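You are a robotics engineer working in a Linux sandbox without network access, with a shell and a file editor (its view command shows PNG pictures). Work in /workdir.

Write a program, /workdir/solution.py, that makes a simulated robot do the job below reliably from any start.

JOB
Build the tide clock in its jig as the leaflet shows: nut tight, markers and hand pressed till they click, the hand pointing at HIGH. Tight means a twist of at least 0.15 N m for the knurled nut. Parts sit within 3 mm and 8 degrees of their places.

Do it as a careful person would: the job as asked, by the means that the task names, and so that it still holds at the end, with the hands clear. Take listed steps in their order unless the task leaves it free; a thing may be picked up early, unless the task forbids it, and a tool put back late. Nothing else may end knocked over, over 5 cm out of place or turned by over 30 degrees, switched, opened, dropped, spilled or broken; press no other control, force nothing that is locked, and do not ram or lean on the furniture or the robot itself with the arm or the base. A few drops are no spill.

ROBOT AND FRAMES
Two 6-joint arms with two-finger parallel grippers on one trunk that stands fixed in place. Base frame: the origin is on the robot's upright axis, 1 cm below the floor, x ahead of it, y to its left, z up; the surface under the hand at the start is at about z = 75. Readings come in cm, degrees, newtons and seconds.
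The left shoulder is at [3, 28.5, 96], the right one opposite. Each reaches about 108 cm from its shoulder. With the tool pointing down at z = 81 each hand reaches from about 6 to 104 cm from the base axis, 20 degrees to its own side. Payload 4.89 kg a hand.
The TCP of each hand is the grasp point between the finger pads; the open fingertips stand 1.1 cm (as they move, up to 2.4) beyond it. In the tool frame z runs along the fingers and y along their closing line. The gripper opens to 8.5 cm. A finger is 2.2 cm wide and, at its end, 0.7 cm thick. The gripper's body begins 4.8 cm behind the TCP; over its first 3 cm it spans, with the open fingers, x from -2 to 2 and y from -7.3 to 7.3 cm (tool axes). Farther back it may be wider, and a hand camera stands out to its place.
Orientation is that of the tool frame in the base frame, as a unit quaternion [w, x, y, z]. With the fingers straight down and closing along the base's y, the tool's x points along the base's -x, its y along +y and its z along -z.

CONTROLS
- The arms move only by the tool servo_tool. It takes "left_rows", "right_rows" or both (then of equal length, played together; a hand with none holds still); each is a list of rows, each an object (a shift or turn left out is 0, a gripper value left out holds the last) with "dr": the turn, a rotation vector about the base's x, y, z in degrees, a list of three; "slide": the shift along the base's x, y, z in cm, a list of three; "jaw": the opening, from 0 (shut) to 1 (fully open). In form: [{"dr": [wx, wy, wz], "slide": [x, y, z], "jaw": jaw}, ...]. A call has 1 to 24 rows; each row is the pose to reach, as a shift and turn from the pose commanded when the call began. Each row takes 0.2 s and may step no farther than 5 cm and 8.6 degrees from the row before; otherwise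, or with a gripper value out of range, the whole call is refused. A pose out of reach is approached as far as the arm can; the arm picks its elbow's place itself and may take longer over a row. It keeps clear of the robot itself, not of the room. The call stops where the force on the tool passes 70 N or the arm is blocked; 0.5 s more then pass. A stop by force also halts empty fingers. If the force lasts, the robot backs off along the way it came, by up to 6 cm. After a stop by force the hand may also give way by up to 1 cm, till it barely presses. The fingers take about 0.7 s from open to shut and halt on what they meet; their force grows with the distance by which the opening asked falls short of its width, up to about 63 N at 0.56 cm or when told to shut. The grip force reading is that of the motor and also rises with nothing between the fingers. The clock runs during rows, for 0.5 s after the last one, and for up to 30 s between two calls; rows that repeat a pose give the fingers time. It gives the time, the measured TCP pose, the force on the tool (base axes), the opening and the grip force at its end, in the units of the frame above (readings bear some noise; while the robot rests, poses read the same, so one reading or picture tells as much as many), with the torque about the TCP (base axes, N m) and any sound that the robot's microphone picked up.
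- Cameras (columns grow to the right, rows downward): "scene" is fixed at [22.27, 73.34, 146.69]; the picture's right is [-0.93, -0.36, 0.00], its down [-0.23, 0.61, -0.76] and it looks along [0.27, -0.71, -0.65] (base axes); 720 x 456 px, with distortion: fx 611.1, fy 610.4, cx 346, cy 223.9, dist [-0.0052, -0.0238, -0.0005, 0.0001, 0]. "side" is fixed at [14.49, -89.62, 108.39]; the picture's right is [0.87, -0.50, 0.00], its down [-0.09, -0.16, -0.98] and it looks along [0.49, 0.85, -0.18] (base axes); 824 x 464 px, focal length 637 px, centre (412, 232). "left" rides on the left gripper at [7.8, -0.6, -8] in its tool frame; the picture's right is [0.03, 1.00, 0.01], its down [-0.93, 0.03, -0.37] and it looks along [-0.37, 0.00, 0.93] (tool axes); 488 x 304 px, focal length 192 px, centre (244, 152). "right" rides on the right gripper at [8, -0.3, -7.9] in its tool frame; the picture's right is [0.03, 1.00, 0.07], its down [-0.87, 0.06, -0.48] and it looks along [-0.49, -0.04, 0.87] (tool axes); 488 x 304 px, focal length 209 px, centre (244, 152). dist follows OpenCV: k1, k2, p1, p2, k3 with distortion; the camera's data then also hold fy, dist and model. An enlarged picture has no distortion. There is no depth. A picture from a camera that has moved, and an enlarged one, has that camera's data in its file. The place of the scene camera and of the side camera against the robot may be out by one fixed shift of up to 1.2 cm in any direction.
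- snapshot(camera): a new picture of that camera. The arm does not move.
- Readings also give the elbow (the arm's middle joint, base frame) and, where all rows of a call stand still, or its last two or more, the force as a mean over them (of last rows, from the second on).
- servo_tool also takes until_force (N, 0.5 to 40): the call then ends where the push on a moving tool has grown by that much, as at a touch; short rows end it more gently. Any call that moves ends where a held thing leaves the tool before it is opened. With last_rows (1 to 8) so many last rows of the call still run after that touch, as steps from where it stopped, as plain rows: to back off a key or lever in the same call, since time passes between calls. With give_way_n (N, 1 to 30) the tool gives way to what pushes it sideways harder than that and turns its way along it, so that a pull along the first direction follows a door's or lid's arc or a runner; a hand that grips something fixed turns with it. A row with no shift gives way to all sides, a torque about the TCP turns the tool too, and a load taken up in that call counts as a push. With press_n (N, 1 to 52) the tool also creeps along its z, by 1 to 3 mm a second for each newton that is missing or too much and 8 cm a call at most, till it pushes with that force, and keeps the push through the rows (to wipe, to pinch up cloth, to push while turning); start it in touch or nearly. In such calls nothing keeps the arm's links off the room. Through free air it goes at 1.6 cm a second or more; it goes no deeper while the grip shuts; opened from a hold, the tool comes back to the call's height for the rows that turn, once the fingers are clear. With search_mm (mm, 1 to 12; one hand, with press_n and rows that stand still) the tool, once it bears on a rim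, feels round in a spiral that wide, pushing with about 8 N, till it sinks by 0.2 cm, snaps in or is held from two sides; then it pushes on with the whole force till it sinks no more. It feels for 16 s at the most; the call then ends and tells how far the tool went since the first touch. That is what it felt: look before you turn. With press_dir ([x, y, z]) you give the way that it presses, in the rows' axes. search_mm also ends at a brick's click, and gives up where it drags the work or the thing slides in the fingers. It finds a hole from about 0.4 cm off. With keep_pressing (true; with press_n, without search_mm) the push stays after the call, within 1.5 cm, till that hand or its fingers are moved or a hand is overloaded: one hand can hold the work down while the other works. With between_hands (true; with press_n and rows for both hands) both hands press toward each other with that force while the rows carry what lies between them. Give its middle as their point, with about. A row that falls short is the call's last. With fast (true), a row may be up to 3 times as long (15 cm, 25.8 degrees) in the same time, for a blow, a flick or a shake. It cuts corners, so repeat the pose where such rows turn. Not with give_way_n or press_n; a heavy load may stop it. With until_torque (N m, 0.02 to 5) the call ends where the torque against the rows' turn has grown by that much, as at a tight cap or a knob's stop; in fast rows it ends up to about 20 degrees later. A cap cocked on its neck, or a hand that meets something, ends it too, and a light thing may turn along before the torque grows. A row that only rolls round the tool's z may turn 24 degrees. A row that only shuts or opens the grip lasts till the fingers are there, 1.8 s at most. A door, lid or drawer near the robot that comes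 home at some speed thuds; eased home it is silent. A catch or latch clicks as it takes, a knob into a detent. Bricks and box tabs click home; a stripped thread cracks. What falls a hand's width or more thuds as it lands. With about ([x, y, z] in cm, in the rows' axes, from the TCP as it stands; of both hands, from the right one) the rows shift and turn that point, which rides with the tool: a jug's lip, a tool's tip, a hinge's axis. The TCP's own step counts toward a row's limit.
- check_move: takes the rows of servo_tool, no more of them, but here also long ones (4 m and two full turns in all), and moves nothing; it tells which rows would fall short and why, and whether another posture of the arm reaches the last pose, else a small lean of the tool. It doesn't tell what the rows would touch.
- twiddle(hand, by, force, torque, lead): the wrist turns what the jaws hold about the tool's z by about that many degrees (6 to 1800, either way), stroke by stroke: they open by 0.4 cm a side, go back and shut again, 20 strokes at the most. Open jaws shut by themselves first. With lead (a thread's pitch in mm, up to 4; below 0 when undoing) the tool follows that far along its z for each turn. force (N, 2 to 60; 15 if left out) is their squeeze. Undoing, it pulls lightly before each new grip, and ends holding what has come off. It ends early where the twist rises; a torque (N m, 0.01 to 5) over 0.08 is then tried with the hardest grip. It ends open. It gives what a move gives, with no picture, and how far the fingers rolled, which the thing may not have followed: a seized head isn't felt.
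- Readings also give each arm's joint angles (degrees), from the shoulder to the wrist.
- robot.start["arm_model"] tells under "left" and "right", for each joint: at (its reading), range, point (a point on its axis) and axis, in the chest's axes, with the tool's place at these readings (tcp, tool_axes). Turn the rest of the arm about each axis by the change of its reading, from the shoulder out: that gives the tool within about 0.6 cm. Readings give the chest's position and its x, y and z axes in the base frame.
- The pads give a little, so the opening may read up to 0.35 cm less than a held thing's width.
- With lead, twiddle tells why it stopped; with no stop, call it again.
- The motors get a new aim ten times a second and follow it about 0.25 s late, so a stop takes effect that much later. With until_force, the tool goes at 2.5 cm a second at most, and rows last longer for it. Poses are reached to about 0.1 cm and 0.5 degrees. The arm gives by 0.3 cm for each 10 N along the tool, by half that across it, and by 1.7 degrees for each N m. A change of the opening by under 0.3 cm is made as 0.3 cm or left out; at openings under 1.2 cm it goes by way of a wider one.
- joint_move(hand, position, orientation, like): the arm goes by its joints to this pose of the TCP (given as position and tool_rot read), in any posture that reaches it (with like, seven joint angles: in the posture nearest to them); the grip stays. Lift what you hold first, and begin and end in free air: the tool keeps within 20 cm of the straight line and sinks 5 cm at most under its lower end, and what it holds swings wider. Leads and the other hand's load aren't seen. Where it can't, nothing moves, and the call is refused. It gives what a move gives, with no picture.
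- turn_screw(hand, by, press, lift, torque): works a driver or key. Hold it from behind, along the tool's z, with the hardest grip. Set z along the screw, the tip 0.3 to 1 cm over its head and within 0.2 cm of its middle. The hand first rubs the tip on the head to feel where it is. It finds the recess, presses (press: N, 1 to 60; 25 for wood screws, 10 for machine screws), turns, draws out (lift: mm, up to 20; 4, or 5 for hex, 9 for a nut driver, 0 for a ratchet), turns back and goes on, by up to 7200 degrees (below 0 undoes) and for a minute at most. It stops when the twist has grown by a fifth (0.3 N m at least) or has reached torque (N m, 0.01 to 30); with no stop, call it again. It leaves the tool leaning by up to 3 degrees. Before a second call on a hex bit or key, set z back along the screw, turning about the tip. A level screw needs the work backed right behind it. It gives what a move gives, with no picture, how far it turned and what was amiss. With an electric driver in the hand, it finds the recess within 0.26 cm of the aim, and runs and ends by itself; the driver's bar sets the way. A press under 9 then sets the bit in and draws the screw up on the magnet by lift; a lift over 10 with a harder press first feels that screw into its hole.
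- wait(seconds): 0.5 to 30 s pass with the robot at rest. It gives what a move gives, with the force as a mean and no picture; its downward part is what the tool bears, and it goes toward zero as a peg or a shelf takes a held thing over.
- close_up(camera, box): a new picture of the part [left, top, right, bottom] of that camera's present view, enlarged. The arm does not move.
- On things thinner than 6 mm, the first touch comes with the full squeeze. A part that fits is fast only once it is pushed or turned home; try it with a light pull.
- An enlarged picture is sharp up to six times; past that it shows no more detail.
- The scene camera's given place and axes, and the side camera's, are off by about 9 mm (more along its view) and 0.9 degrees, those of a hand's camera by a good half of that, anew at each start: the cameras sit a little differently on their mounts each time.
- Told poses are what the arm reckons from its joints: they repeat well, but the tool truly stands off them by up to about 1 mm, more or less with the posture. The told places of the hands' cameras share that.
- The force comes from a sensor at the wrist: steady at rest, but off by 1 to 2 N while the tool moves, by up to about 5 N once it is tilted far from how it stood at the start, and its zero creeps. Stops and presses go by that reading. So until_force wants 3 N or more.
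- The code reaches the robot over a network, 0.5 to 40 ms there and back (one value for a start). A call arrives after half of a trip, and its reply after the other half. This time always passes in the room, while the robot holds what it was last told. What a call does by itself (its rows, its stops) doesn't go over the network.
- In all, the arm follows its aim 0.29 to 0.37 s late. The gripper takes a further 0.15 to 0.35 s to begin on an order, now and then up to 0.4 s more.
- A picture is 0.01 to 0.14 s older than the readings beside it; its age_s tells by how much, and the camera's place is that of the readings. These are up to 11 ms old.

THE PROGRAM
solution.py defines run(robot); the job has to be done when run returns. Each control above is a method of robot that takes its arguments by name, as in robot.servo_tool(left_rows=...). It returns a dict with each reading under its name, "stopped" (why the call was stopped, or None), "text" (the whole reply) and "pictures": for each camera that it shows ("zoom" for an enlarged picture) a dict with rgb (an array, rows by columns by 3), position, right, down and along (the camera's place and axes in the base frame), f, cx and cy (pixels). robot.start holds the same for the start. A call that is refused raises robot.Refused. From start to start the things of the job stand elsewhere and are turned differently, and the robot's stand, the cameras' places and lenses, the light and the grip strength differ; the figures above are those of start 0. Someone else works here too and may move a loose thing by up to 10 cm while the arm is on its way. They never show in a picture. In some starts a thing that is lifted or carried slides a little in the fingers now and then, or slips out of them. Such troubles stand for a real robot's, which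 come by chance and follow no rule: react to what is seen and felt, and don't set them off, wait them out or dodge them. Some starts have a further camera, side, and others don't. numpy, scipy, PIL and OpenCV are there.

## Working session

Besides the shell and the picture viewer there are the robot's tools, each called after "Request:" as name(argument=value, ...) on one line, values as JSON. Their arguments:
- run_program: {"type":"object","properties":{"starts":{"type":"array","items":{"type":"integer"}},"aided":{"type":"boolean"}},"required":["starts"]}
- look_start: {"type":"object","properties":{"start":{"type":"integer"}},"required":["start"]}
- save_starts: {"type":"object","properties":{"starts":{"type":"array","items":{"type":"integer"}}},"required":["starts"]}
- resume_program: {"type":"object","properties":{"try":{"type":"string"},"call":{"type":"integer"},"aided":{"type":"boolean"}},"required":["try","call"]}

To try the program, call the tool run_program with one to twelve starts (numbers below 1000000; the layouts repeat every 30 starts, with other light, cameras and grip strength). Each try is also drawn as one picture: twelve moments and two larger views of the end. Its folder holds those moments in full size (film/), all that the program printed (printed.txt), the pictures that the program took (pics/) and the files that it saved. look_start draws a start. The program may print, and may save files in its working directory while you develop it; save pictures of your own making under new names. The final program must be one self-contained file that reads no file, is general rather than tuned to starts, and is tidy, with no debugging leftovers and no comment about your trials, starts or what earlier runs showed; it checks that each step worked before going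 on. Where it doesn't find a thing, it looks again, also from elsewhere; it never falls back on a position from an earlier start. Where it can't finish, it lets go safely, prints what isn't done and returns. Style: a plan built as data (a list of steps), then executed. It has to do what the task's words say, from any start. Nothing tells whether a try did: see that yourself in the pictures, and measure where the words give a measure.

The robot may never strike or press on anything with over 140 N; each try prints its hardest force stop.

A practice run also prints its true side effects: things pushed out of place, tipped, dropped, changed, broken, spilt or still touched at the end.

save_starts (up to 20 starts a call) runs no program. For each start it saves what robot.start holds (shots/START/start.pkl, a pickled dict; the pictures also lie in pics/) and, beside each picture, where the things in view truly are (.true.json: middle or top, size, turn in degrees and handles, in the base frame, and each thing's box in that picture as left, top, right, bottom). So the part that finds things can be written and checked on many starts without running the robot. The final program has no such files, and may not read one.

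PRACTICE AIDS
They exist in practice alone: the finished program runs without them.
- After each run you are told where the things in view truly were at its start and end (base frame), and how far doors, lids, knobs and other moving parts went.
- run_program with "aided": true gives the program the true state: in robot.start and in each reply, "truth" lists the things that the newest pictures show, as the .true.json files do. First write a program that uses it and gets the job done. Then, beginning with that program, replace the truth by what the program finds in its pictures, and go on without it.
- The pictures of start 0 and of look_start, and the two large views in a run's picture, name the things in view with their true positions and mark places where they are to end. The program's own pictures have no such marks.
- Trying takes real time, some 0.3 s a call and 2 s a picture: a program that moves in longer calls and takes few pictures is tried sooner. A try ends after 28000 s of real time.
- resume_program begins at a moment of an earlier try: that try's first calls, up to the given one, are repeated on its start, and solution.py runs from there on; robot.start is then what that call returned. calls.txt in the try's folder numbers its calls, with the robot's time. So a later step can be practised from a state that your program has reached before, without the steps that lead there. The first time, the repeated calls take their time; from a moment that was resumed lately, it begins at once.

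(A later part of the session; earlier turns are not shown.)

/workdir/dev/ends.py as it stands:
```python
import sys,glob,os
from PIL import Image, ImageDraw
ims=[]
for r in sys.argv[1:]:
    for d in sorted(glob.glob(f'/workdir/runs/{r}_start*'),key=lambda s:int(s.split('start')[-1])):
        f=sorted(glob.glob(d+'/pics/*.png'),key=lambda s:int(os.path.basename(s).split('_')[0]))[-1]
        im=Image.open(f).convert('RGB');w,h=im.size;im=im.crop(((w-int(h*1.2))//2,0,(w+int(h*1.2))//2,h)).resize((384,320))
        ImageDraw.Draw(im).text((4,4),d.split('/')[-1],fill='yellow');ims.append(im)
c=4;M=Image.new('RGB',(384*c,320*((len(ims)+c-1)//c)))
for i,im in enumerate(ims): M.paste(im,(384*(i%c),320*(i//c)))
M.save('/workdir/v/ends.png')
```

Request:
run_program(starts=[125,126,127,128,129,130,131,132,133,134])

```text
start 125: the program ran to its end; ended at 1092 s after 675 calls; force stops 0; side effects: none; picture: runs/054_start125/film.png
truly, at the start (base frame, cm): clock movement middle [35.0, 15.0, 77.3], turned -20.0 degrees; tide dial middle [49.6, 14.8, 79.7], turned -86.0 degrees; dial washer middle [37.9, -24.5, 76.3], turned 165.0 degrees; sea glass marker middle [42.0, -38.3, 76.6], turned 35.0 degrees; sea glass marker middle [47.3, -34.3, 76.6], turned 70.0 degrees; sea glass marker middle [60.5, -38.1, 75.6], turned 113.0 degrees; sea glass marker middle [43.5, -24.7, 76.6], turned -21.0 degrees; sea glass marker middle [47.8, -29.7, 76.6], turned -124.0 degrees; sea glass marker middle [58.7, -17.0, 75.6], turned -31.0 degrees; sea glass marker middle [43.0, -29.2, 76.6], turned 174.0 degrees; sea glass marker middle [61.2, -34.0, 75.6], turned -54.0 degrees; sea glass marker middle [45.7, -20.3, 75.6], turned -93.0 degrees; sea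 glass marker middle [52.5, -30.3, 76.6], turned 154.0 degrees; sea glass marker middle [42.5, -33.8, 76.6], turned -8.0 degrees; sea glass marker middle [51.1, -46.1, 75.6], turned -172.0 degrees; knurled nut middle [30.5, -21.5, 75.2], turned -12.0 degrees
truly, at the end (base frame, cm): clock movement middle [48.1, -7.9, 78.5], turned -93.0 degrees; tide dial middle [46.8, -7.8, 78.3], turned -92.0 degrees; dial washer middle [46.8, -7.9, 79.0], turned -169.0 degrees; sea glass marker middle [54.0, -8.1, 79.1], turned 107.0 degrees; sea glass marker middle [52.9, -11.7, 79.1], turned 158.0 degrees; sea glass marker middle [40.5, -11.2, 79.1], turned 116.0 degrees; sea glass marker middle [46.5, -15.0, 79.1], turned -38.0 degrees; sea glass marker middle [50.1, -14.2, 79.1], turned -96.0 degrees; sea glass marker middle [43.0, -13.9, 79.1], turned -133.0 degrees; sea glass marker middle [39.7, -7.5, 79.1], turned 171.0 degrees; sea glass marker middle [43.5, -1.5, 79.1], turned -137.0 degrees; sea glass marker middle [53.2, -4.5, 79.1], turned -63.0 degrees; sea glass marker middle [47.1, -0.7, 79.1], turned -178.0 degrees; sea glass marker middle [40.8, -4.0, 79.1], turned 51.0 degrees; sea glass marker middle [50.7, -1.8, 79.1], turned 43.0 degrees; knurled nut middle [46.8, -7.8, 79.6], turned -140.0 degrees
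set the movement into the jig: the movement is no longer where it was
The tide clock is built.

start 126: the program ran to its end; ended at 1037 s after 639 calls; force stops 0; side effects: none; picture: runs/054_start126/film.png
truly, at the start (base frame, cm): clock movement middle [35.3, 21.2, 77.5], turned -67.0 degrees; tide dial middle [51.5, 19.8, 79.8], turned 88.0 degrees; dial washer middle [42.2, -24.6, 76.5], turned -161.0 degrees; sea glass marker middle [54.6, -31.3, 76.8], turned -123.0 degrees; sea glass marker middle [38.2, -5.2, 75.8], turned 170.0 degrees; sea glass marker middle [57.6, -45.1, 75.8], turned -5.0 degrees; sea glass marker middle [50.7, -36.9, 76.8], turned -68.0 degrees; sea glass marker middle [52.6, -22.0, 76.8], turned -164.0 degrees; sea glass marker middle [57.5, -21.0, 76.8], turned -82.0 degrees; sea glass marker middle [53.6, -26.6, 76.8], turned 178.0 degrees; sea glass marker middle [59.4, -30.3, 76.8], turned 177.0 degrees; sea glass marker middle [49.7, -32.3, 76.8], turned 48.0 degrees; sea glass marker middle [65.3, -24.7, 75.8], turned -30.0 degrees; sea glass marker middle [48.8, -27.7, 76.8], turned 78.0 degrees; sea glass marker middle [52.6, -42.5, 75.8], turned -102.0 degrees; knurled nut middle [32.5, -12.8, 75.4], turned -154.0 degrees
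truly, at the end (base frame, cm): clock movement middle [52.8, -4.7, 78.8], turned -90.0 degrees; tide dial middle [51.5, -4.7, 78.5], turned -90.0 degrees; dial washer middle [51.6, -4.7, 79.3], turned -135.0 degrees; sea glass marker middle [58.9, -4.6, 79.4], turned -77.0 degrees; sea glass marker middle [47.8, -11.1, 79.4], turned -131.0 degrees; sea glass marker middle [45.1, -8.4, 79.4], turned -44.0 degrees; sea glass marker middle [51.6, -12.1, 79.4], turned -22.0 degrees; sea glass marker middle [57.9, -8.3, 79.4], turned -134.0 degrees; sea glass marker middle [55.2, -11.1, 79.4], turned -82.0 degrees; sea glass marker middle [44.1, -4.7, 79.4], turned -122.0 degrees; sea glass marker middle [55.2, 1.8, 79.4], turned -167.0 degrees; sea glass marker middle [47.7, 1.7, 79.4], turned 79.0 degrees; sea glass marker middle [51.4, 2.7, 79.4], turned -165.0 degrees; sea glass marker middle [45.1, -1.0, 79.4], turned 154.0 degrees; sea glass marker middle [57.9, -0.9, 79.4], turned 136.0 degrees; knurled nut middle [51.5, -4.7, 79.9], turned 114.0 degrees
screw the nut tight: the nut is no longer where it was
The tide clock is built.

start 127: the program ran to its end; ended at 1052 s after 674 calls; force stops 0; side effects: none; picture: runs/054_start127/film.png
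truly, at the start (base frame, cm): clock movement middle [39.1, 25.0, 76.1], turned 143.0 degrees; tide dial middle [58.6, 32.5, 78.4], turned -82.0 degrees; dial washer middle [49.2, -8.7, 75.1], turned -8.0 degrees; sea glass marker middle [60.9, -16.2, 75.4], turned 132.0 degrees; sea glass marker middle [61.5, -20.9, 75.4], turned -4.0 degrees; sea glass marker middle [70.9, -26.6, 74.3], turned 137.0 degrees; sea glass marker middle [59.7, -6.9, 75.4], turned -10.0 degrees; sea glass marker middle [56.7, -21.5, 75.4], turned 138.0 degrees; sea glass marker middle [72.2, 5.5, 74.4], turned 47.0 degrees; sea glass marker middle [54.9, -7.6, 75.4], turned 70.0 degrees; sea glass marker middle [73.6, -12.2, 74.4], turned 176.0 degrees; sea glass marker middle [60.3, -11.6, 75.4], turned 79.0 degrees; sea glass marker middle [68.9, -11.6, 74.4], turned 64.0 degrees; sea glass marker middle [56.1, -16.8, 75.4], turned -51.0 degrees; sea glass marker middle [55.5, -12.2, 75.4], turned 1.0 degrees; knurled nut middle [48.0, -12.0, 74.4], turned 48.0 degrees
truly, at the end (base frame, cm): clock movement middle [59.6, 10.6, 77.3], turned -86.0 degrees; tide dial middle [58.4, 10.4, 77.1], turned -85.0 degrees; dial washer middle [58.3, 10.4, 77.8], turned -7.0 degrees; sea glass marker middle [65.7, 11.1, 77.9], turned 121.0 degrees; sea glass marker middle [62.6, 4.4, 77.9], turned 17.0 degrees; sea glass marker middle [55.3, 3.8, 77.9], turned 109.0 degrees; sea glass marker middle [59.0, 3.1, 77.9], turned -19.0 degrees; sea glass marker middle [65.0, 7.3, 77.9], turned 142.0 degrees; sea glass marker middle [52.4, 6.3, 77.9], turned -160.0 degrees; sea glass marker middle [51.1, 9.8, 77.9], turned 59.0 degrees; sea glass marker middle [64.4, 14.6, 77.9], turned 112.0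 degrees; sea glass marker middle [61.5, 17.1, 77.9], turned 85.0 degrees; sea glass marker middle [57.8, 17.8, 77.9], turned -160.0 degrees; sea glass marker middle [54.2, 16.5, 77.9], turned -30.0 degrees; sea glass marker middle [51.7, 13.6, 77.9], turned 6.0 degrees; knurled nut middle [58.3, 10.5, 78.4], turned -96.0 degrees
The tide clock is built.

start 128: the program ran to its end; ended at 3575 s after 2144 calls; force stops 0; side effects: none; picture: runs/054_start128/film.png
truly, at the start (base frame, cm): clock movement middle [37.4, 5.8, 75.8], turned 124.0 degrees; tide dial middle [53.6, 13.6, 78.4], turned -90.0 degrees; dial washer middle [45.7, -24.1, 74.8], turned -11.0 degrees; sea glass marker middle [56.3, -27.7, 75.1], turned -58.0 degrees; sea glass marker middle [51.6, -28.0, 75.1], turned -80.0 degrees; sea glass marker middle [52.1, -37.1, 75.1], turned 55.0 degrees; sea glass marker middle [56.9, -36.9, 75.1], turned -149.0 degrees; sea glass marker middle [73.6, -34.2, 74.2], turned -160.0 degrees; sea glass marker middle [56.1, -23.1, 75.1], turned 7.0 degrees; sea glass marker middle [56.6, -32.3, 75.1], turned 163.0 degrees; sea glass marker middle [51.8, -32.6, 75.1], turned 46.0 degrees; sea glass marker middle [63.8, -19.0, 74.2], turned 150.0 degrees; sea glass marker middle [68.8, -32.3, 74.2], turned 149.0 degrees; sea glass marker middle [45.5, -17.8, 74.4], turned -98.0 degrees; sea glass marker middle [69.7, -40.1, 74.2], turned 6.0 degrees; knurled nut middle [46.6, -27.4, 74.2], turned 49.0 degrees
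truly, at the end (base frame, cm): clock movement middle [55.8, -6.0, 77.1], turned -92.0 degrees; tide dial middle [54.5, -6.0, 76.8], turned -92.0 degrees; dial washer middle [54.5, -5.9, 77.5], turned 45.0 degrees; sea glass marker middle [61.7, -6.2, 77.6], turned -1.0 degrees; sea glass marker middle [60.6, -9.7, 77.6], turned 9.0 degrees; sea glass marker middle [57.9, -12.3, 77.6], turned 129.0 degrees; sea glass marker middle [54.3, -13.1, 77.6], turned -105.0 degrees; sea glass marker middle [48.2, -9.4, 77.6], turned 141.0 degrees; sea glass marker middle [50.8, -12.1, 77.6], turned 22.0 degrees; sea glass marker middle [47.3, -5.8, 77.6], turned -168.0 degrees; sea glass marker middle [48.4, -2.2, 77.6], turned 89.0 degrees; sea glass marker middle [58.3, 0.2, 77.6], turned 62.0 degrees; sea glass marker middle [54.7, 1.2, 77.6], turned 171.0 degrees; sea glass marker middle [22.4, -1.9, 5.5], turned 51.0 degrees; sea glass marker middle [51.1, 0.4, 77.6], turned 13.0 degrees; knurled nut middle [54.5, -5.9, 78.1], turned -153.0 degrees
press the aqua marker in at 8 o'clock: the aqua marker was not gripped
press the aqua marker in at 10 o'clock: the right arm was stopped on its way
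press the aqua marker in at 11 o'clock: no aqua marker was found
press the aqua marker in at 11 o'clock: no aqua marker was found
press the aqua marker in at 11 o'clock: no aqua marker was found
press the aqua marker in at 11 o'clock: no aqua marker was found
press the aqua marker in at 11 o'clock: no aqua marker was found
press the aqua marker in at 11 o'clock: no aqua marker was found
press the aqua marker in at 11 o'clock: no aqua marker was found
Stopped: could not press the aqua marker in at 11 o'clock. Not done: press the aqua marker in at 11 o'clock; press the hand on, pointing at HIGH; check that the clock lies in the jig; check the finished clock.

start 129: the program ran to its end; ended at 1063 s after 666 calls; force stops 0; side effects: none; picture: runs/054_start129/film.png
truly, at the start (base frame, cm): clock movement middle [37.7, 16.9, 75.6], turned -130.0 degrees; tide dial middle [57.7, 18.2, 78.1], turned 21.0 degrees; dial washer middle [46.6, -14.3, 74.6], turned 174.0 degrees; sea glass marker middle [50.2, -20.2, 74.9], turned -10.0 degrees; sea glass marker middle [48.5, -24.4, 74.9], turned -135.0 degrees; sea glass marker middle [51.9, -39.5, 74.0], turned -71.0 degrees; sea glass marker middle [61.6, -34.9, 74.0], turned 101.0 degrees; sea glass marker middle [69.5, -30.4, 74.0], turned -96.0 degrees; sea glass marker middle [51.8, -16.1, 74.9], turned -72.0 degrees; sea glass marker middle [54.5, -21.9, 74.9], turned -131.0 degrees; sea glass marker middle [58.8, -23.6, 74.9], turned -174.0 degrees; sea glass marker middle [52.9, -26.1, 74.9], turned -60.0 degrees; sea glass marker middle [56.1, -17.8, 74.9], turned -127.0 degrees; sea glass marker middle [60.5, -19.5, 74.9], turned 82.0 degrees; sea glass marker middle [65.9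, -38.1, 73.9], turned -108.0 degrees; knurled nut middle [44.1, -23.7, 74.0], turned -90.0 degrees
truly, at the end (base frame, cm): clock movement middle [55.8, 0.9, 76.8], turned -96.0 degrees; tide dial middle [54.5, 1.1, 76.5], turned -95.0 degrees; dial washer middle [54.6, 1.0, 77.3], turned -170.0 degrees; sea glass marker middle [61.5, 0.5, 77.3], turned -14.0 degrees; sea glass marker middle [60.3, -2.9, 77.3], turned -94.0 degrees; sea glass marker middle [50.6, -4.7, 77.3], turned -161.0 degrees; sea glass marker middle [55.1, 8.1, 77.3], turned -168.0 degrees; sea glass marker middle [48.2, -1.9, 77.3], turned -89.0 degrees; sea glass marker middle [57.5, -5.2, 77.3], turned -61.0 degrees; sea glass marker middle [47.6, 1.7, 77.3], turned -104.0 degrees; sea glass marker middle [51.5, 7.4, 77.3], turned -164.0 degrees; sea glass marker middle [48.8, 5.1, 77.3], turned -19.0 degrees; sea glass marker middle [54.0, -5.9, 77.3], turned -115.0 degrees; sea glass marker middle [58.5, 6.8, 77.3], turned 65.0 degrees; sea glass marker middle [60.9, 4.1, 77.3], turned -65.0 degrees; knurled nut middle [54.6, 1.0, 77.8], turned -131.0 degrees
set the movement into the jig: the movement is no longer where it was
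The tide clock is built.

start 130: the program ran to its end; ended at 1007 s after 625 calls; force stops 0; side effects: none; picture: runs/054_start130/film.png
truly, at the start (base frame, cm): clock movement middle [47.0, 24.9, 76.5], turned -167.0 degrees; tide dial middle [65.1, 28.2, 79.0], turned -172.0 degrees; dial washer middle [49.7, -12.0, 75.6], turned -149.0 degrees; sea glass marker middle [56.7, -19.4, 75.9], turned 69.0 degrees; sea glass marker middle [55.0, -10.5, 75.9], turned 70.0 degrees; sea glass marker middle [57.7, -34.5, 74.9], turned -179.0 degrees; sea glass marker middle [49.9, -31.0, 74.9], turned -39.0 degrees; sea glass marker middle [60.5, -14.1, 75.9], turned -114.0 degrees; sea glass marker middle [61.3, -18.5, 75.9], turned -148.0 degrees; sea glass marker middle [64.2, -8.7, 75.9], turned -93.0 degrees; sea glass marker middle [79.2, -21.2, 74.9], turned 110.0 degrees; sea glass marker middle [59.6, -9.6, 75.9], turned -22.0 degrees; sea glass marker middle [73.4, -20.7, 74.9], turned 71.0 degrees; sea glass marker middle [55.9, -15.0, 75.9], turned 168.0 degrees; sea glass marker middle [73.6, -25.2, 74.9], turned 158.0 degrees; knurled nut middle [52.4, -17.0, 74.9], turned -156.0 degrees
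truly, at the end (base frame, cm): clock movement middle [61.8, 7.9, 77.8], turned -93.0 degrees; tide dial middle [60.6, 8.0, 77.5], turned -93.0 degrees; dial washer middle [60.6, 8.0, 78.2], turned 161.0 degrees; sea glass marker middle [67.7, 7.6, 78.3], turned 127.0 degrees; sea glass marker middle [66.5, 4.2, 78.3], turned 67.0 degrees; sea glass marker middle [54.3, 4.8, 78.3], turned -62.0 degrees; sea glass marker middle [61.0, 15.0, 78.3], turned -144.0 degrees; sea glass marker middle [63.8, 1.7, 78.3], turned -146.0 degrees; sea glass marker middle [56.8, 2.1, 78.3], turned -166.0 degrees; sea glass marker middle [53.6, 8.3, 78.3], turned -66.0 degrees; sea glass marker middle [64.4, 13.9, 78.3], turned 73.0 degrees; sea glass marker middle [57.4, 14.3, 78.3], turned -10.0 degrees; sea glass marker middle [60.3, 0.9, 78.3], turned -140.0 degrees; sea glass marker middle [54.7, 11.8, 78.3], turned -164.0 degrees; sea glass marker middle [66.9, 11.2, 78.3], turned -39.0 degrees; knurled nut middle [60.6, 8.0, 78.8], turned 2.0 degrees
press the green marker in at 10 o'clock: the green marker is no longer where it was
The tide clock is built.

start 131: the program ran to its end; ended at 1106 s after 691 calls; force stops 0; side effects: none; picture: runs/054_start131/film.png
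truly, at the start (base frame, cm): clock movement middle [37.2, 15.6, 77.5], turned 14.0 degrees; tide dial middle [47.4, 36.1, 80.0], turned -172.0 degrees; dial washer middle [45.6, -2.8, 76.5], turned 170.0 degrees; sea glass marker middle [55.6, -1.3, 76.8], turned -167.0 degrees; sea glass marker middle [60.8, -5.2, 76.8], turned 47.0 degrees; sea glass marker middle [67.4, -10.5, 75.9], turned 54.0 degrees; sea glass marker middle [52.5, -15.1, 76.8], turned 73.0 degrees; sea glass marker middle [61.3, -9.6, 76.8], turned -34.0 degrees; sea glass marker middle [56.1, -5.7, 76.8], turned 66.0 degrees; sea glass marker middle [52.0, -10.7, 76.8], turned -47.0 degrees; sea glass marker middle [56.6, -10.2, 76.8], turned -161.0 degrees; sea glass marker middle [67.8, 5.0, 75.9], turned -93.0 degrees; sea glass marker middle [51.5, -6.2, 76.8], turned -84.0 degrees; sea glass marker middle [45.0, 3.7, 75.8], turned -110.0 degrees; sea glass marker middle [74.5, -13.6, 75.9], turned 7.0 degrees; knurled nut middle [46.2, -8.5, 75.9], turned 105.0 degrees
truly, at the end (base frame, cm): clock movement middle [55.2, 17.3, 78.7], turned -84.0 degrees; tide dial middle [54.0, 17.1, 78.4], turned -84.0 degrees; dial washer middle [54.0, 17.1, 79.2], turned 176.0 degrees; sea glass marker middle [61.0, 17.8, 79.2], turned -176.0 degrees; sea glass marker middle [58.1, 11.4, 79.2], turned 39.0 degrees; sea glass marker middle [48.3, 13.0, 79.2], turned -39.0 degrees; sea glass marker middle [53.3, 24.1, 79.2], turned 110.0 degrees; sea glass marker middle [51.2, 10.7, 79.2], turned -26.0 degrees; sea glass marker middle [60.4, 14.3, 79.2], turned 69.0 degrees; sea glass marker middle [47.0, 16.4, 79.2], turned -56.0 degrees; sea glass marker middle [47.6, 19.9, 79.2], turned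 -124.0 degrees; sea glass marker middle [49.9, 22.8, 79.2], turned -83.0 degrees; sea glass marker middle [54.7, 10.1, 79.2], turned -93.0 degrees; sea glass marker middle [56.8, 23.5, 79.2], turned -8.0 degrees; sea glass marker middle [59.7, 21.2, 79.2], turned 142.0 degrees; knurled nut middle [54.0, 17.1, 79.7], turned 164.0 degrees
set the movement into the jig: the left arm was stopped on its way
The tide clock is built.

start 132: the program ran to its end; ended at 1168 s after 714 calls; force stops 0; side effects: none; picture: runs/054_start132/film.png
truly, at the start (base frame, cm): clock movement middle [31.6, 5.8, 76.5], turned -93.0 degrees; tide dial middle [44.3, 36.5, 79.1], turned -8.0 degrees; dial washer middle [47.2, -12.7, 75.6], turned -180.0 degrees; sea glass marker middle [55.2, -21.9, 75.9], turned -155.0 degrees; sea glass marker middle [47.8, -7.2, 75.0], turned 146.0 degrees; sea glass marker middle [70.8, -28.9, 75.0], turned 42.0 degrees; sea glass marker middle [56.5, -13.8, 75.9], turned -131.0 degrees; sea glass marker middle [54.5, -26.0, 75.9], turned 93.0 degrees; sea glass marker middle [65.2, -10.0, 75.0], turned 104.0 degrees; sea glass marker middle [50.3, -25.3, 75.9], turned -166.0 degrees; sea glass marker middle [75.1, -19.6, 75.0], turned 152.0 degrees; sea glass marker middle [51.6, -17.2, 75.9], turned -6.0 degrees; sea glass marker middle [65.4, -17.7, 75.0], turned -150.0 degrees; sea glass marker middle [50.9, -21.2, 75.9], turned -10.0 degrees; sea glass marker middle [55.9, -17.9, 75.9], turned -180.0 degrees; knurled nut middle [40.2, -18.9, 74.7], turned -81.0 degrees
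truly, at the end (base frame, cm): clock movement middle [51.4, 5.3, 77.6], turned -84.0 degrees; tide dial middle [50.3, 5.2, 77.4], turned -84.0 degrees; dial washer middle [50.2, 5.2, 78.1], turned -163.0 degrees; sea glass marker middle [56.7, 5.9, 78.1], turned -163.0 degrees; sea glass marker middle [47.6, -0.7, 78.1], turned 171.0 degrees; sea glass marker middle [54.1, 0.0, 78.1], turned 164.0 degrees; sea glass marker middle [50.9, -1.2, 78.1], turned -154.0 degrees; sea glass marker middle [56.2, 2.6, 78.1], turned 160.0 degrees; sea glass marker middle [45.0, 1.4, 78.1], turned 43.0 degrees; sea glass marker middle [43.8, 4.5, 78.1], turned -159.0 degrees; sea glass marker middle [55.5, 9.0, 78.1], turned 67.0 degrees; sea glass marker middle [46.5, 10.4, 78.1], turned 15.0 degrees; sea glass marker middle [49.6, 11.6, 78.1], turned -109.0 degrees; sea glass marker middle [44.4, 7.8, 78.1], turned 11.0 degrees; sea glass marker middle [52.9, 11.1, 78.1], turned 171.0 degrees; knurled nut middle [50.2, 5.2, 78.6], turned 41.0 degrees
The tide clock is built.

start 133: the program ran to its end; ended at 1185 s after 734 calls; force stops 0; side effects: none; picture: runs/054_start133/film.png
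truly, at the start (base frame, cm): clock movement middle [31.7, -4.4, 76.3], turned -84.0 degrees; tide dial middle [36.1, 32.7, 78.9], turned -74.0 degrees; dial washer middle [42.1, -10.2, 75.4], turned -165.0 degrees; sea glass marker middle [55.5, -19.8, 75.6], turned -178.0 degrees; sea glass marker middle [44.1, -5.7, 74.7], turned -173.0 degrees; sea glass marker middle [55.0, -24.1, 75.6], turned -65.0 degrees; sea glass marker middle [56.6, -33.4, 74.7], turned -8.0 degrees; sea glass marker middle [51.0, -19.3, 75.6], turned -39.0 degrees; sea glass marker middle [66.2, -11.5, 74.7], turned -83.0 degrees; sea glass marker middle [47.0, -14.6, 75.6], turned -12.0 degrees; sea glass marker middle [51.5, -15.0, 75.6], turned -4.0 degrees; sea glass marker middle [51.9, -10.8, 75.6], turned 19.0 degrees; sea glass marker middle [63.4, -17.2, 74.7], turned -145.0 degrees; sea glass marker middle [46.5, -18.8, 75.6], turned -62.0 degrees; sea glass marker middle [53.2, -29.2, 74.7], turned 77.0 degrees; knurled nut middle [34.6, -13.0, 74.4], turned 104.0 degrees
truly, at the end (base frame, cm): clock movement middle [48.9, 8.2, 77.5], turned -85.0 degrees; tide dial middle [47.8, 8.0, 77.2], turned -85.0 degrees; dial washer middle [47.7, 8.1, 77.9], turned -146.0 degrees; sea glass marker middle [54.5, 8.7, 78.0], turned -173.0 degrees; sea glass marker middle [42.2, 4.2, 78.0], turned 68.0 degrees; sea glass marker middle [51.6, 2.5, 78.0], turned -30.0 degrees; sea glass marker middle [47.1, 14.8, 78.0], turned 75.0 degrees; sea glass marker middle [53.9, 5.2, 78.0], turned -5.0 degrees; sea glass marker middle [44.9, 1.9, 78.0], turned -173.0 degrees; sea glass marker middle [41.0, 7.4, 78.0], turned -7.0 degrees; sea glass marker middle [43.9, 13.6, 78.0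], turned -14.0 degrees; sea glass marker middle [50.6, 14.2, 78.0], turned 10.0 degrees; sea glass marker middle [48.4, 1.3, 78.0], turned -100.0 degrees; sea glass marker middle [41.6, 10.9, 78.0], turned -12.0 degrees; sea glass marker middle [53.3, 11.9, 78.0], turned 95.0 degrees; knurled nut middle [47.7, 8.1, 78.5], turned -15.0 degrees
The tide clock is built.

start 134: the program ran to its end; ended at 1136 s after 698 calls; force stops 0; side effects: none; picture: runs/054_start134/film.png
truly, at the start (base frame, cm): clock movement middle [41.5, 14.8, 76.3], turned 163.0 degrees; tide dial middle [55.8, 28.3, 78.8], turned 68.0 degrees; dial washer middle [45.5, -9.0, 75.3], turned 7.0 degrees; sea glass marker middle [56.5, -15.6, 75.6], turned -171.0 degrees; sea glass marker middle [60.3, -10.7, 75.6], turned -2.0 degrees; sea glass marker middle [71.3, -15.0, 74.7], turned -8.0 degrees; sea glass marker middle [38.8, -12.4, 74.7], turned 96.0 degrees; sea glass marker middle [75.8, -20.7, 74.7], turned -11.0 degrees; sea glass marker middle [55.2, -7.1, 75.6], turned 175.0 degrees; sea glass marker middle [55.8, -11.4, 75.6], turned -171.0 degrees; sea glass marker middle [51.3, -12.0, 75.6], turned -130.0 degrees; sea glass marker middle [69.5, -6.6, 74.7], turned -121.0 degrees; sea glass marker middle [52.0, -16.3, 75.6], turned 45.0 degrees; sea glass marker middle [55.6, -2.2, 74.7], turned 160.0 degrees; sea glass marker middle [63.6, -26.9, 74.7], turned -130.0 degrees; knurled nut middle [46.8, -10.7, 74.7], turned 26.0 degrees
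truly, at the end (base frame, cm): clock movement middle [57.5, 9.6, 77.5], turned -94.0 degrees; tide dial middle [56.4, 9.7, 77.2], turned -94.0 degrees; dial washer middle [56.4, 9.7, 77.9], turned 77.0 degrees; sea glass marker middle [63.1, 9.2, 78.0], turned 170.0 degrees; sea glass marker middle [59.4, 3.6, 78.0], turned 10.0 degrees; sea glass marker middle [52.6, 4.0, 78.0], turned 68.0 degrees; sea glass marker middle [56.8, 16.5, 78.0], turned 56.0 degrees; sea glass marker middle [50.3, 6.6, 78.0], turned 102.0 degrees; sea glass marker middle [62.0, 5.9, 78.0], turned -142.0 degrees; sea glass marker middle [49.6, 10.1, 78.0], turned -174.0 degrees; sea glass marker middle [50.7, 13.4, 78.0], turned -88.0 degrees; sea glass marker middle [53.3, 15.8, 78.0], turned -94.0 degrees; sea glass marker middle [55.9, 2.9, 78.0], turned 12.0 degrees; sea glass marker middle [60.1, 15.3, 78.0], turned -114.0 degrees; sea glass marker middle [62.4, 12.7, 78.0], turned -80.0 degrees; knurled nut middle [56.3, 9.6, 78.4], turned 67.0 degrees
press the green marker in at 4 o'clock: the green marker is no longer where it was
The tide clock is built.
```

```bash
cd /workdir && cmp solution.py dev/solution_054.py && python dev/ends.py 054 && ls runs/054_start128 && cat runs/054_start128/printed.txt && ls runs/054_start128/pics | wc -l
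```

```text
calls.txt
film
film.png
pics
printed.txt
solution.py
press the aqua marker in at 8 o'clock: the aqua marker was not gripped
press the aqua marker in at 10 o'clock: the right arm was stopped on its way
press the aqua marker in at 11 o'clock: no aqua marker was found
press the aqua marker in at 11 o'clock: no aqua marker was found
press the aqua marker in at 11 o'clock: no aqua marker was found
press the aqua marker in at 11 o'clock: no aqua marker was found
press the aqua marker in at 11 o'clock: no aqua marker was found
press the aqua marker in at 11 o'clock: no aqua marker was found
press the aqua marker in at 11 o'clock: no aqua marker was found
Stopped: could not press the aqua marker in at 11 o'clock. Not done: press the aqua marker in at 11 o'clock; press the hand on, pointing at HIGH; check that the clock lies in the jig; check the finished clock.
1076
```

View /workdir/v/ends.png

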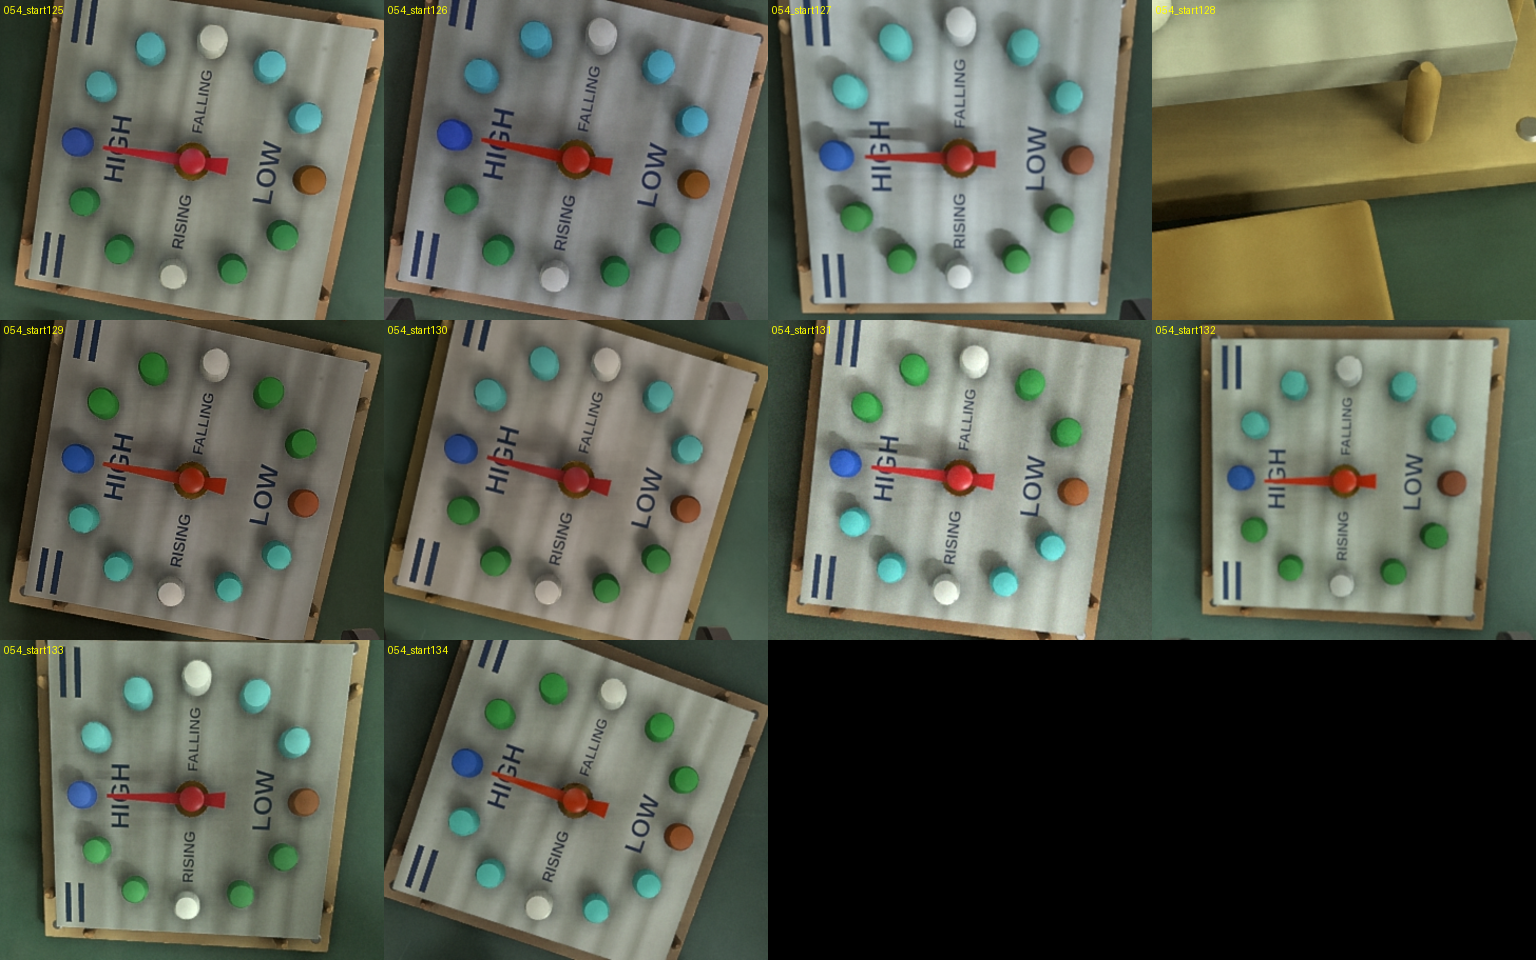

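```bash
cd /workdir && for s in 125 129; do ls runs/054_start$s/pics/*zoom.png | head -20 | tr '\n' ' '; echo; done; grep -n "leaflet" src/50_survey.py | head -30
```

```text
runs/054_start125/pics/010_zoom.png runs/054_start125/pics/011_zoom.png runs/054_start125/pics/014_zoom.png runs/054_start125/pics/018_zoom.png runs/054_start125/pics/021_zoom.png runs/054_start125/pics/025_zoom.png runs/054_start125/pics/028_zoom.png runs/054_start125/pics/036_zoom.png runs/054_start125/pics/040_zoom.png runs/054_start125/pics/044_zoom.png runs/054_start125/pics/047_zoom.png runs/054_start125/pics/050_zoom.png runs/054_start125/pics/054_zoom.png runs/054_start125/pics/057_zoom.png runs/054_start125/pics/061_zoom.png runs/054_start125/pics/064_zoom.png runs/054_start125/pics/069_zoom.png runs/054_start125/pics/074_zoom.png runs/054_start125/pics/078_zoom.png runs/054_start125/pics/082_zoom.png 
runs/054_start129/pics/010_zoom.png runs/054_start129/pics/011_zoom.png runs/054_start129/pics/015_zoom.png runs/054_start129/pics/018_zoom.png runs/054_start129/pics/022_zoom.png runs/054_start129/pics/025_zoom.png runs/054_start129/pics/029_zoom.png runs/054_start129/pics/037_zoom.png runs/054_start129/pics/041_zoom.png runs/054_start129/pics/044_zoom.png runs/054_start129/pics/047_zoom.png runs/054_start129/pics/051_zoom.png runs/054_start129/pics/054_zoom.png runs/054_start129/pics/058_zoom.png runs/054_start129/pics/061_zoom.png runs/054_start129/pics/065_zoom.png runs/054_start129/pics/069_zoom.png runs/054_start129/pics/075_zoom.png runs/054_start129/pics/079_zoom.png runs/054_start129/pics/082_zoom.png 
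107:def find_leaflet(bench, arm):
110:    pose, share = fit_leaflet(views, guess)
111:    note("leaflet", bench.jig.holding(pose), share)
113:        raise Setback("the leaflet was not found")
114:    bench.leaflet = pose
117:def read_leaflet(bench, arm):
119:    view = bench.look(arm, bench.leaflet.world(PLAN_MIDDLE), 36, 10, bench.jig.R @ [-0.8, 0.1, 0.9])
120:    sheet, _ = snap(view, bench.leaflet, plan_outline, 1.2, "darkness")
126:    view = bench.look(arm, bench.leaflet.world(np.mean(ICONS, (0, 1))), 38, 24, bench.jig.R @ [-0.8, 0.0, 0.8])
127:    if not view.shows(view.project(bench.leaflet.world(np.vstack(ICONS)))).all():
128:        raise Setback("the leaflet is partly hidden")
129:    icons = [{marker_colour(tint_at(view, bench.leaflet.world(icon + ring(0.2, 0, 8))) - paper) for icon in panel}
131:    note("leaflet reads", share, colours, icons, np.array(shades).ravel())
134:        raise Setback("the leaflet could not be read")
139:    """Finds the dial, the jig and the leaflet, and returns the leaflet's marker steps."""
146:    bench.leaflet = behind_jig(bench)
150:    find_leaflet(bench, arm)
151:    return read_leaflet(bench, arm)
241:    known = [(bench.leaflet, SHEET)] + [bench.scrap_tray] * bool(bench.scrap_tray)
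```

```bash
cd /workdir && head -5 runs/054_start128/calls.txt | cut -c1-250; grep -n -i -E "stop|thud|left the" runs/054_start128/calls.txt | cut -c1-250 | head -40; wc -l runs/054_start128/calls.txt
```

```text
1 0.1 s snapshot
2 0.1 s snapshot
3 1.5 s servo_tool
4 2.7 s servo_tool
5 2.7 s check_move
2144 runs/054_start128/calls.txt
```

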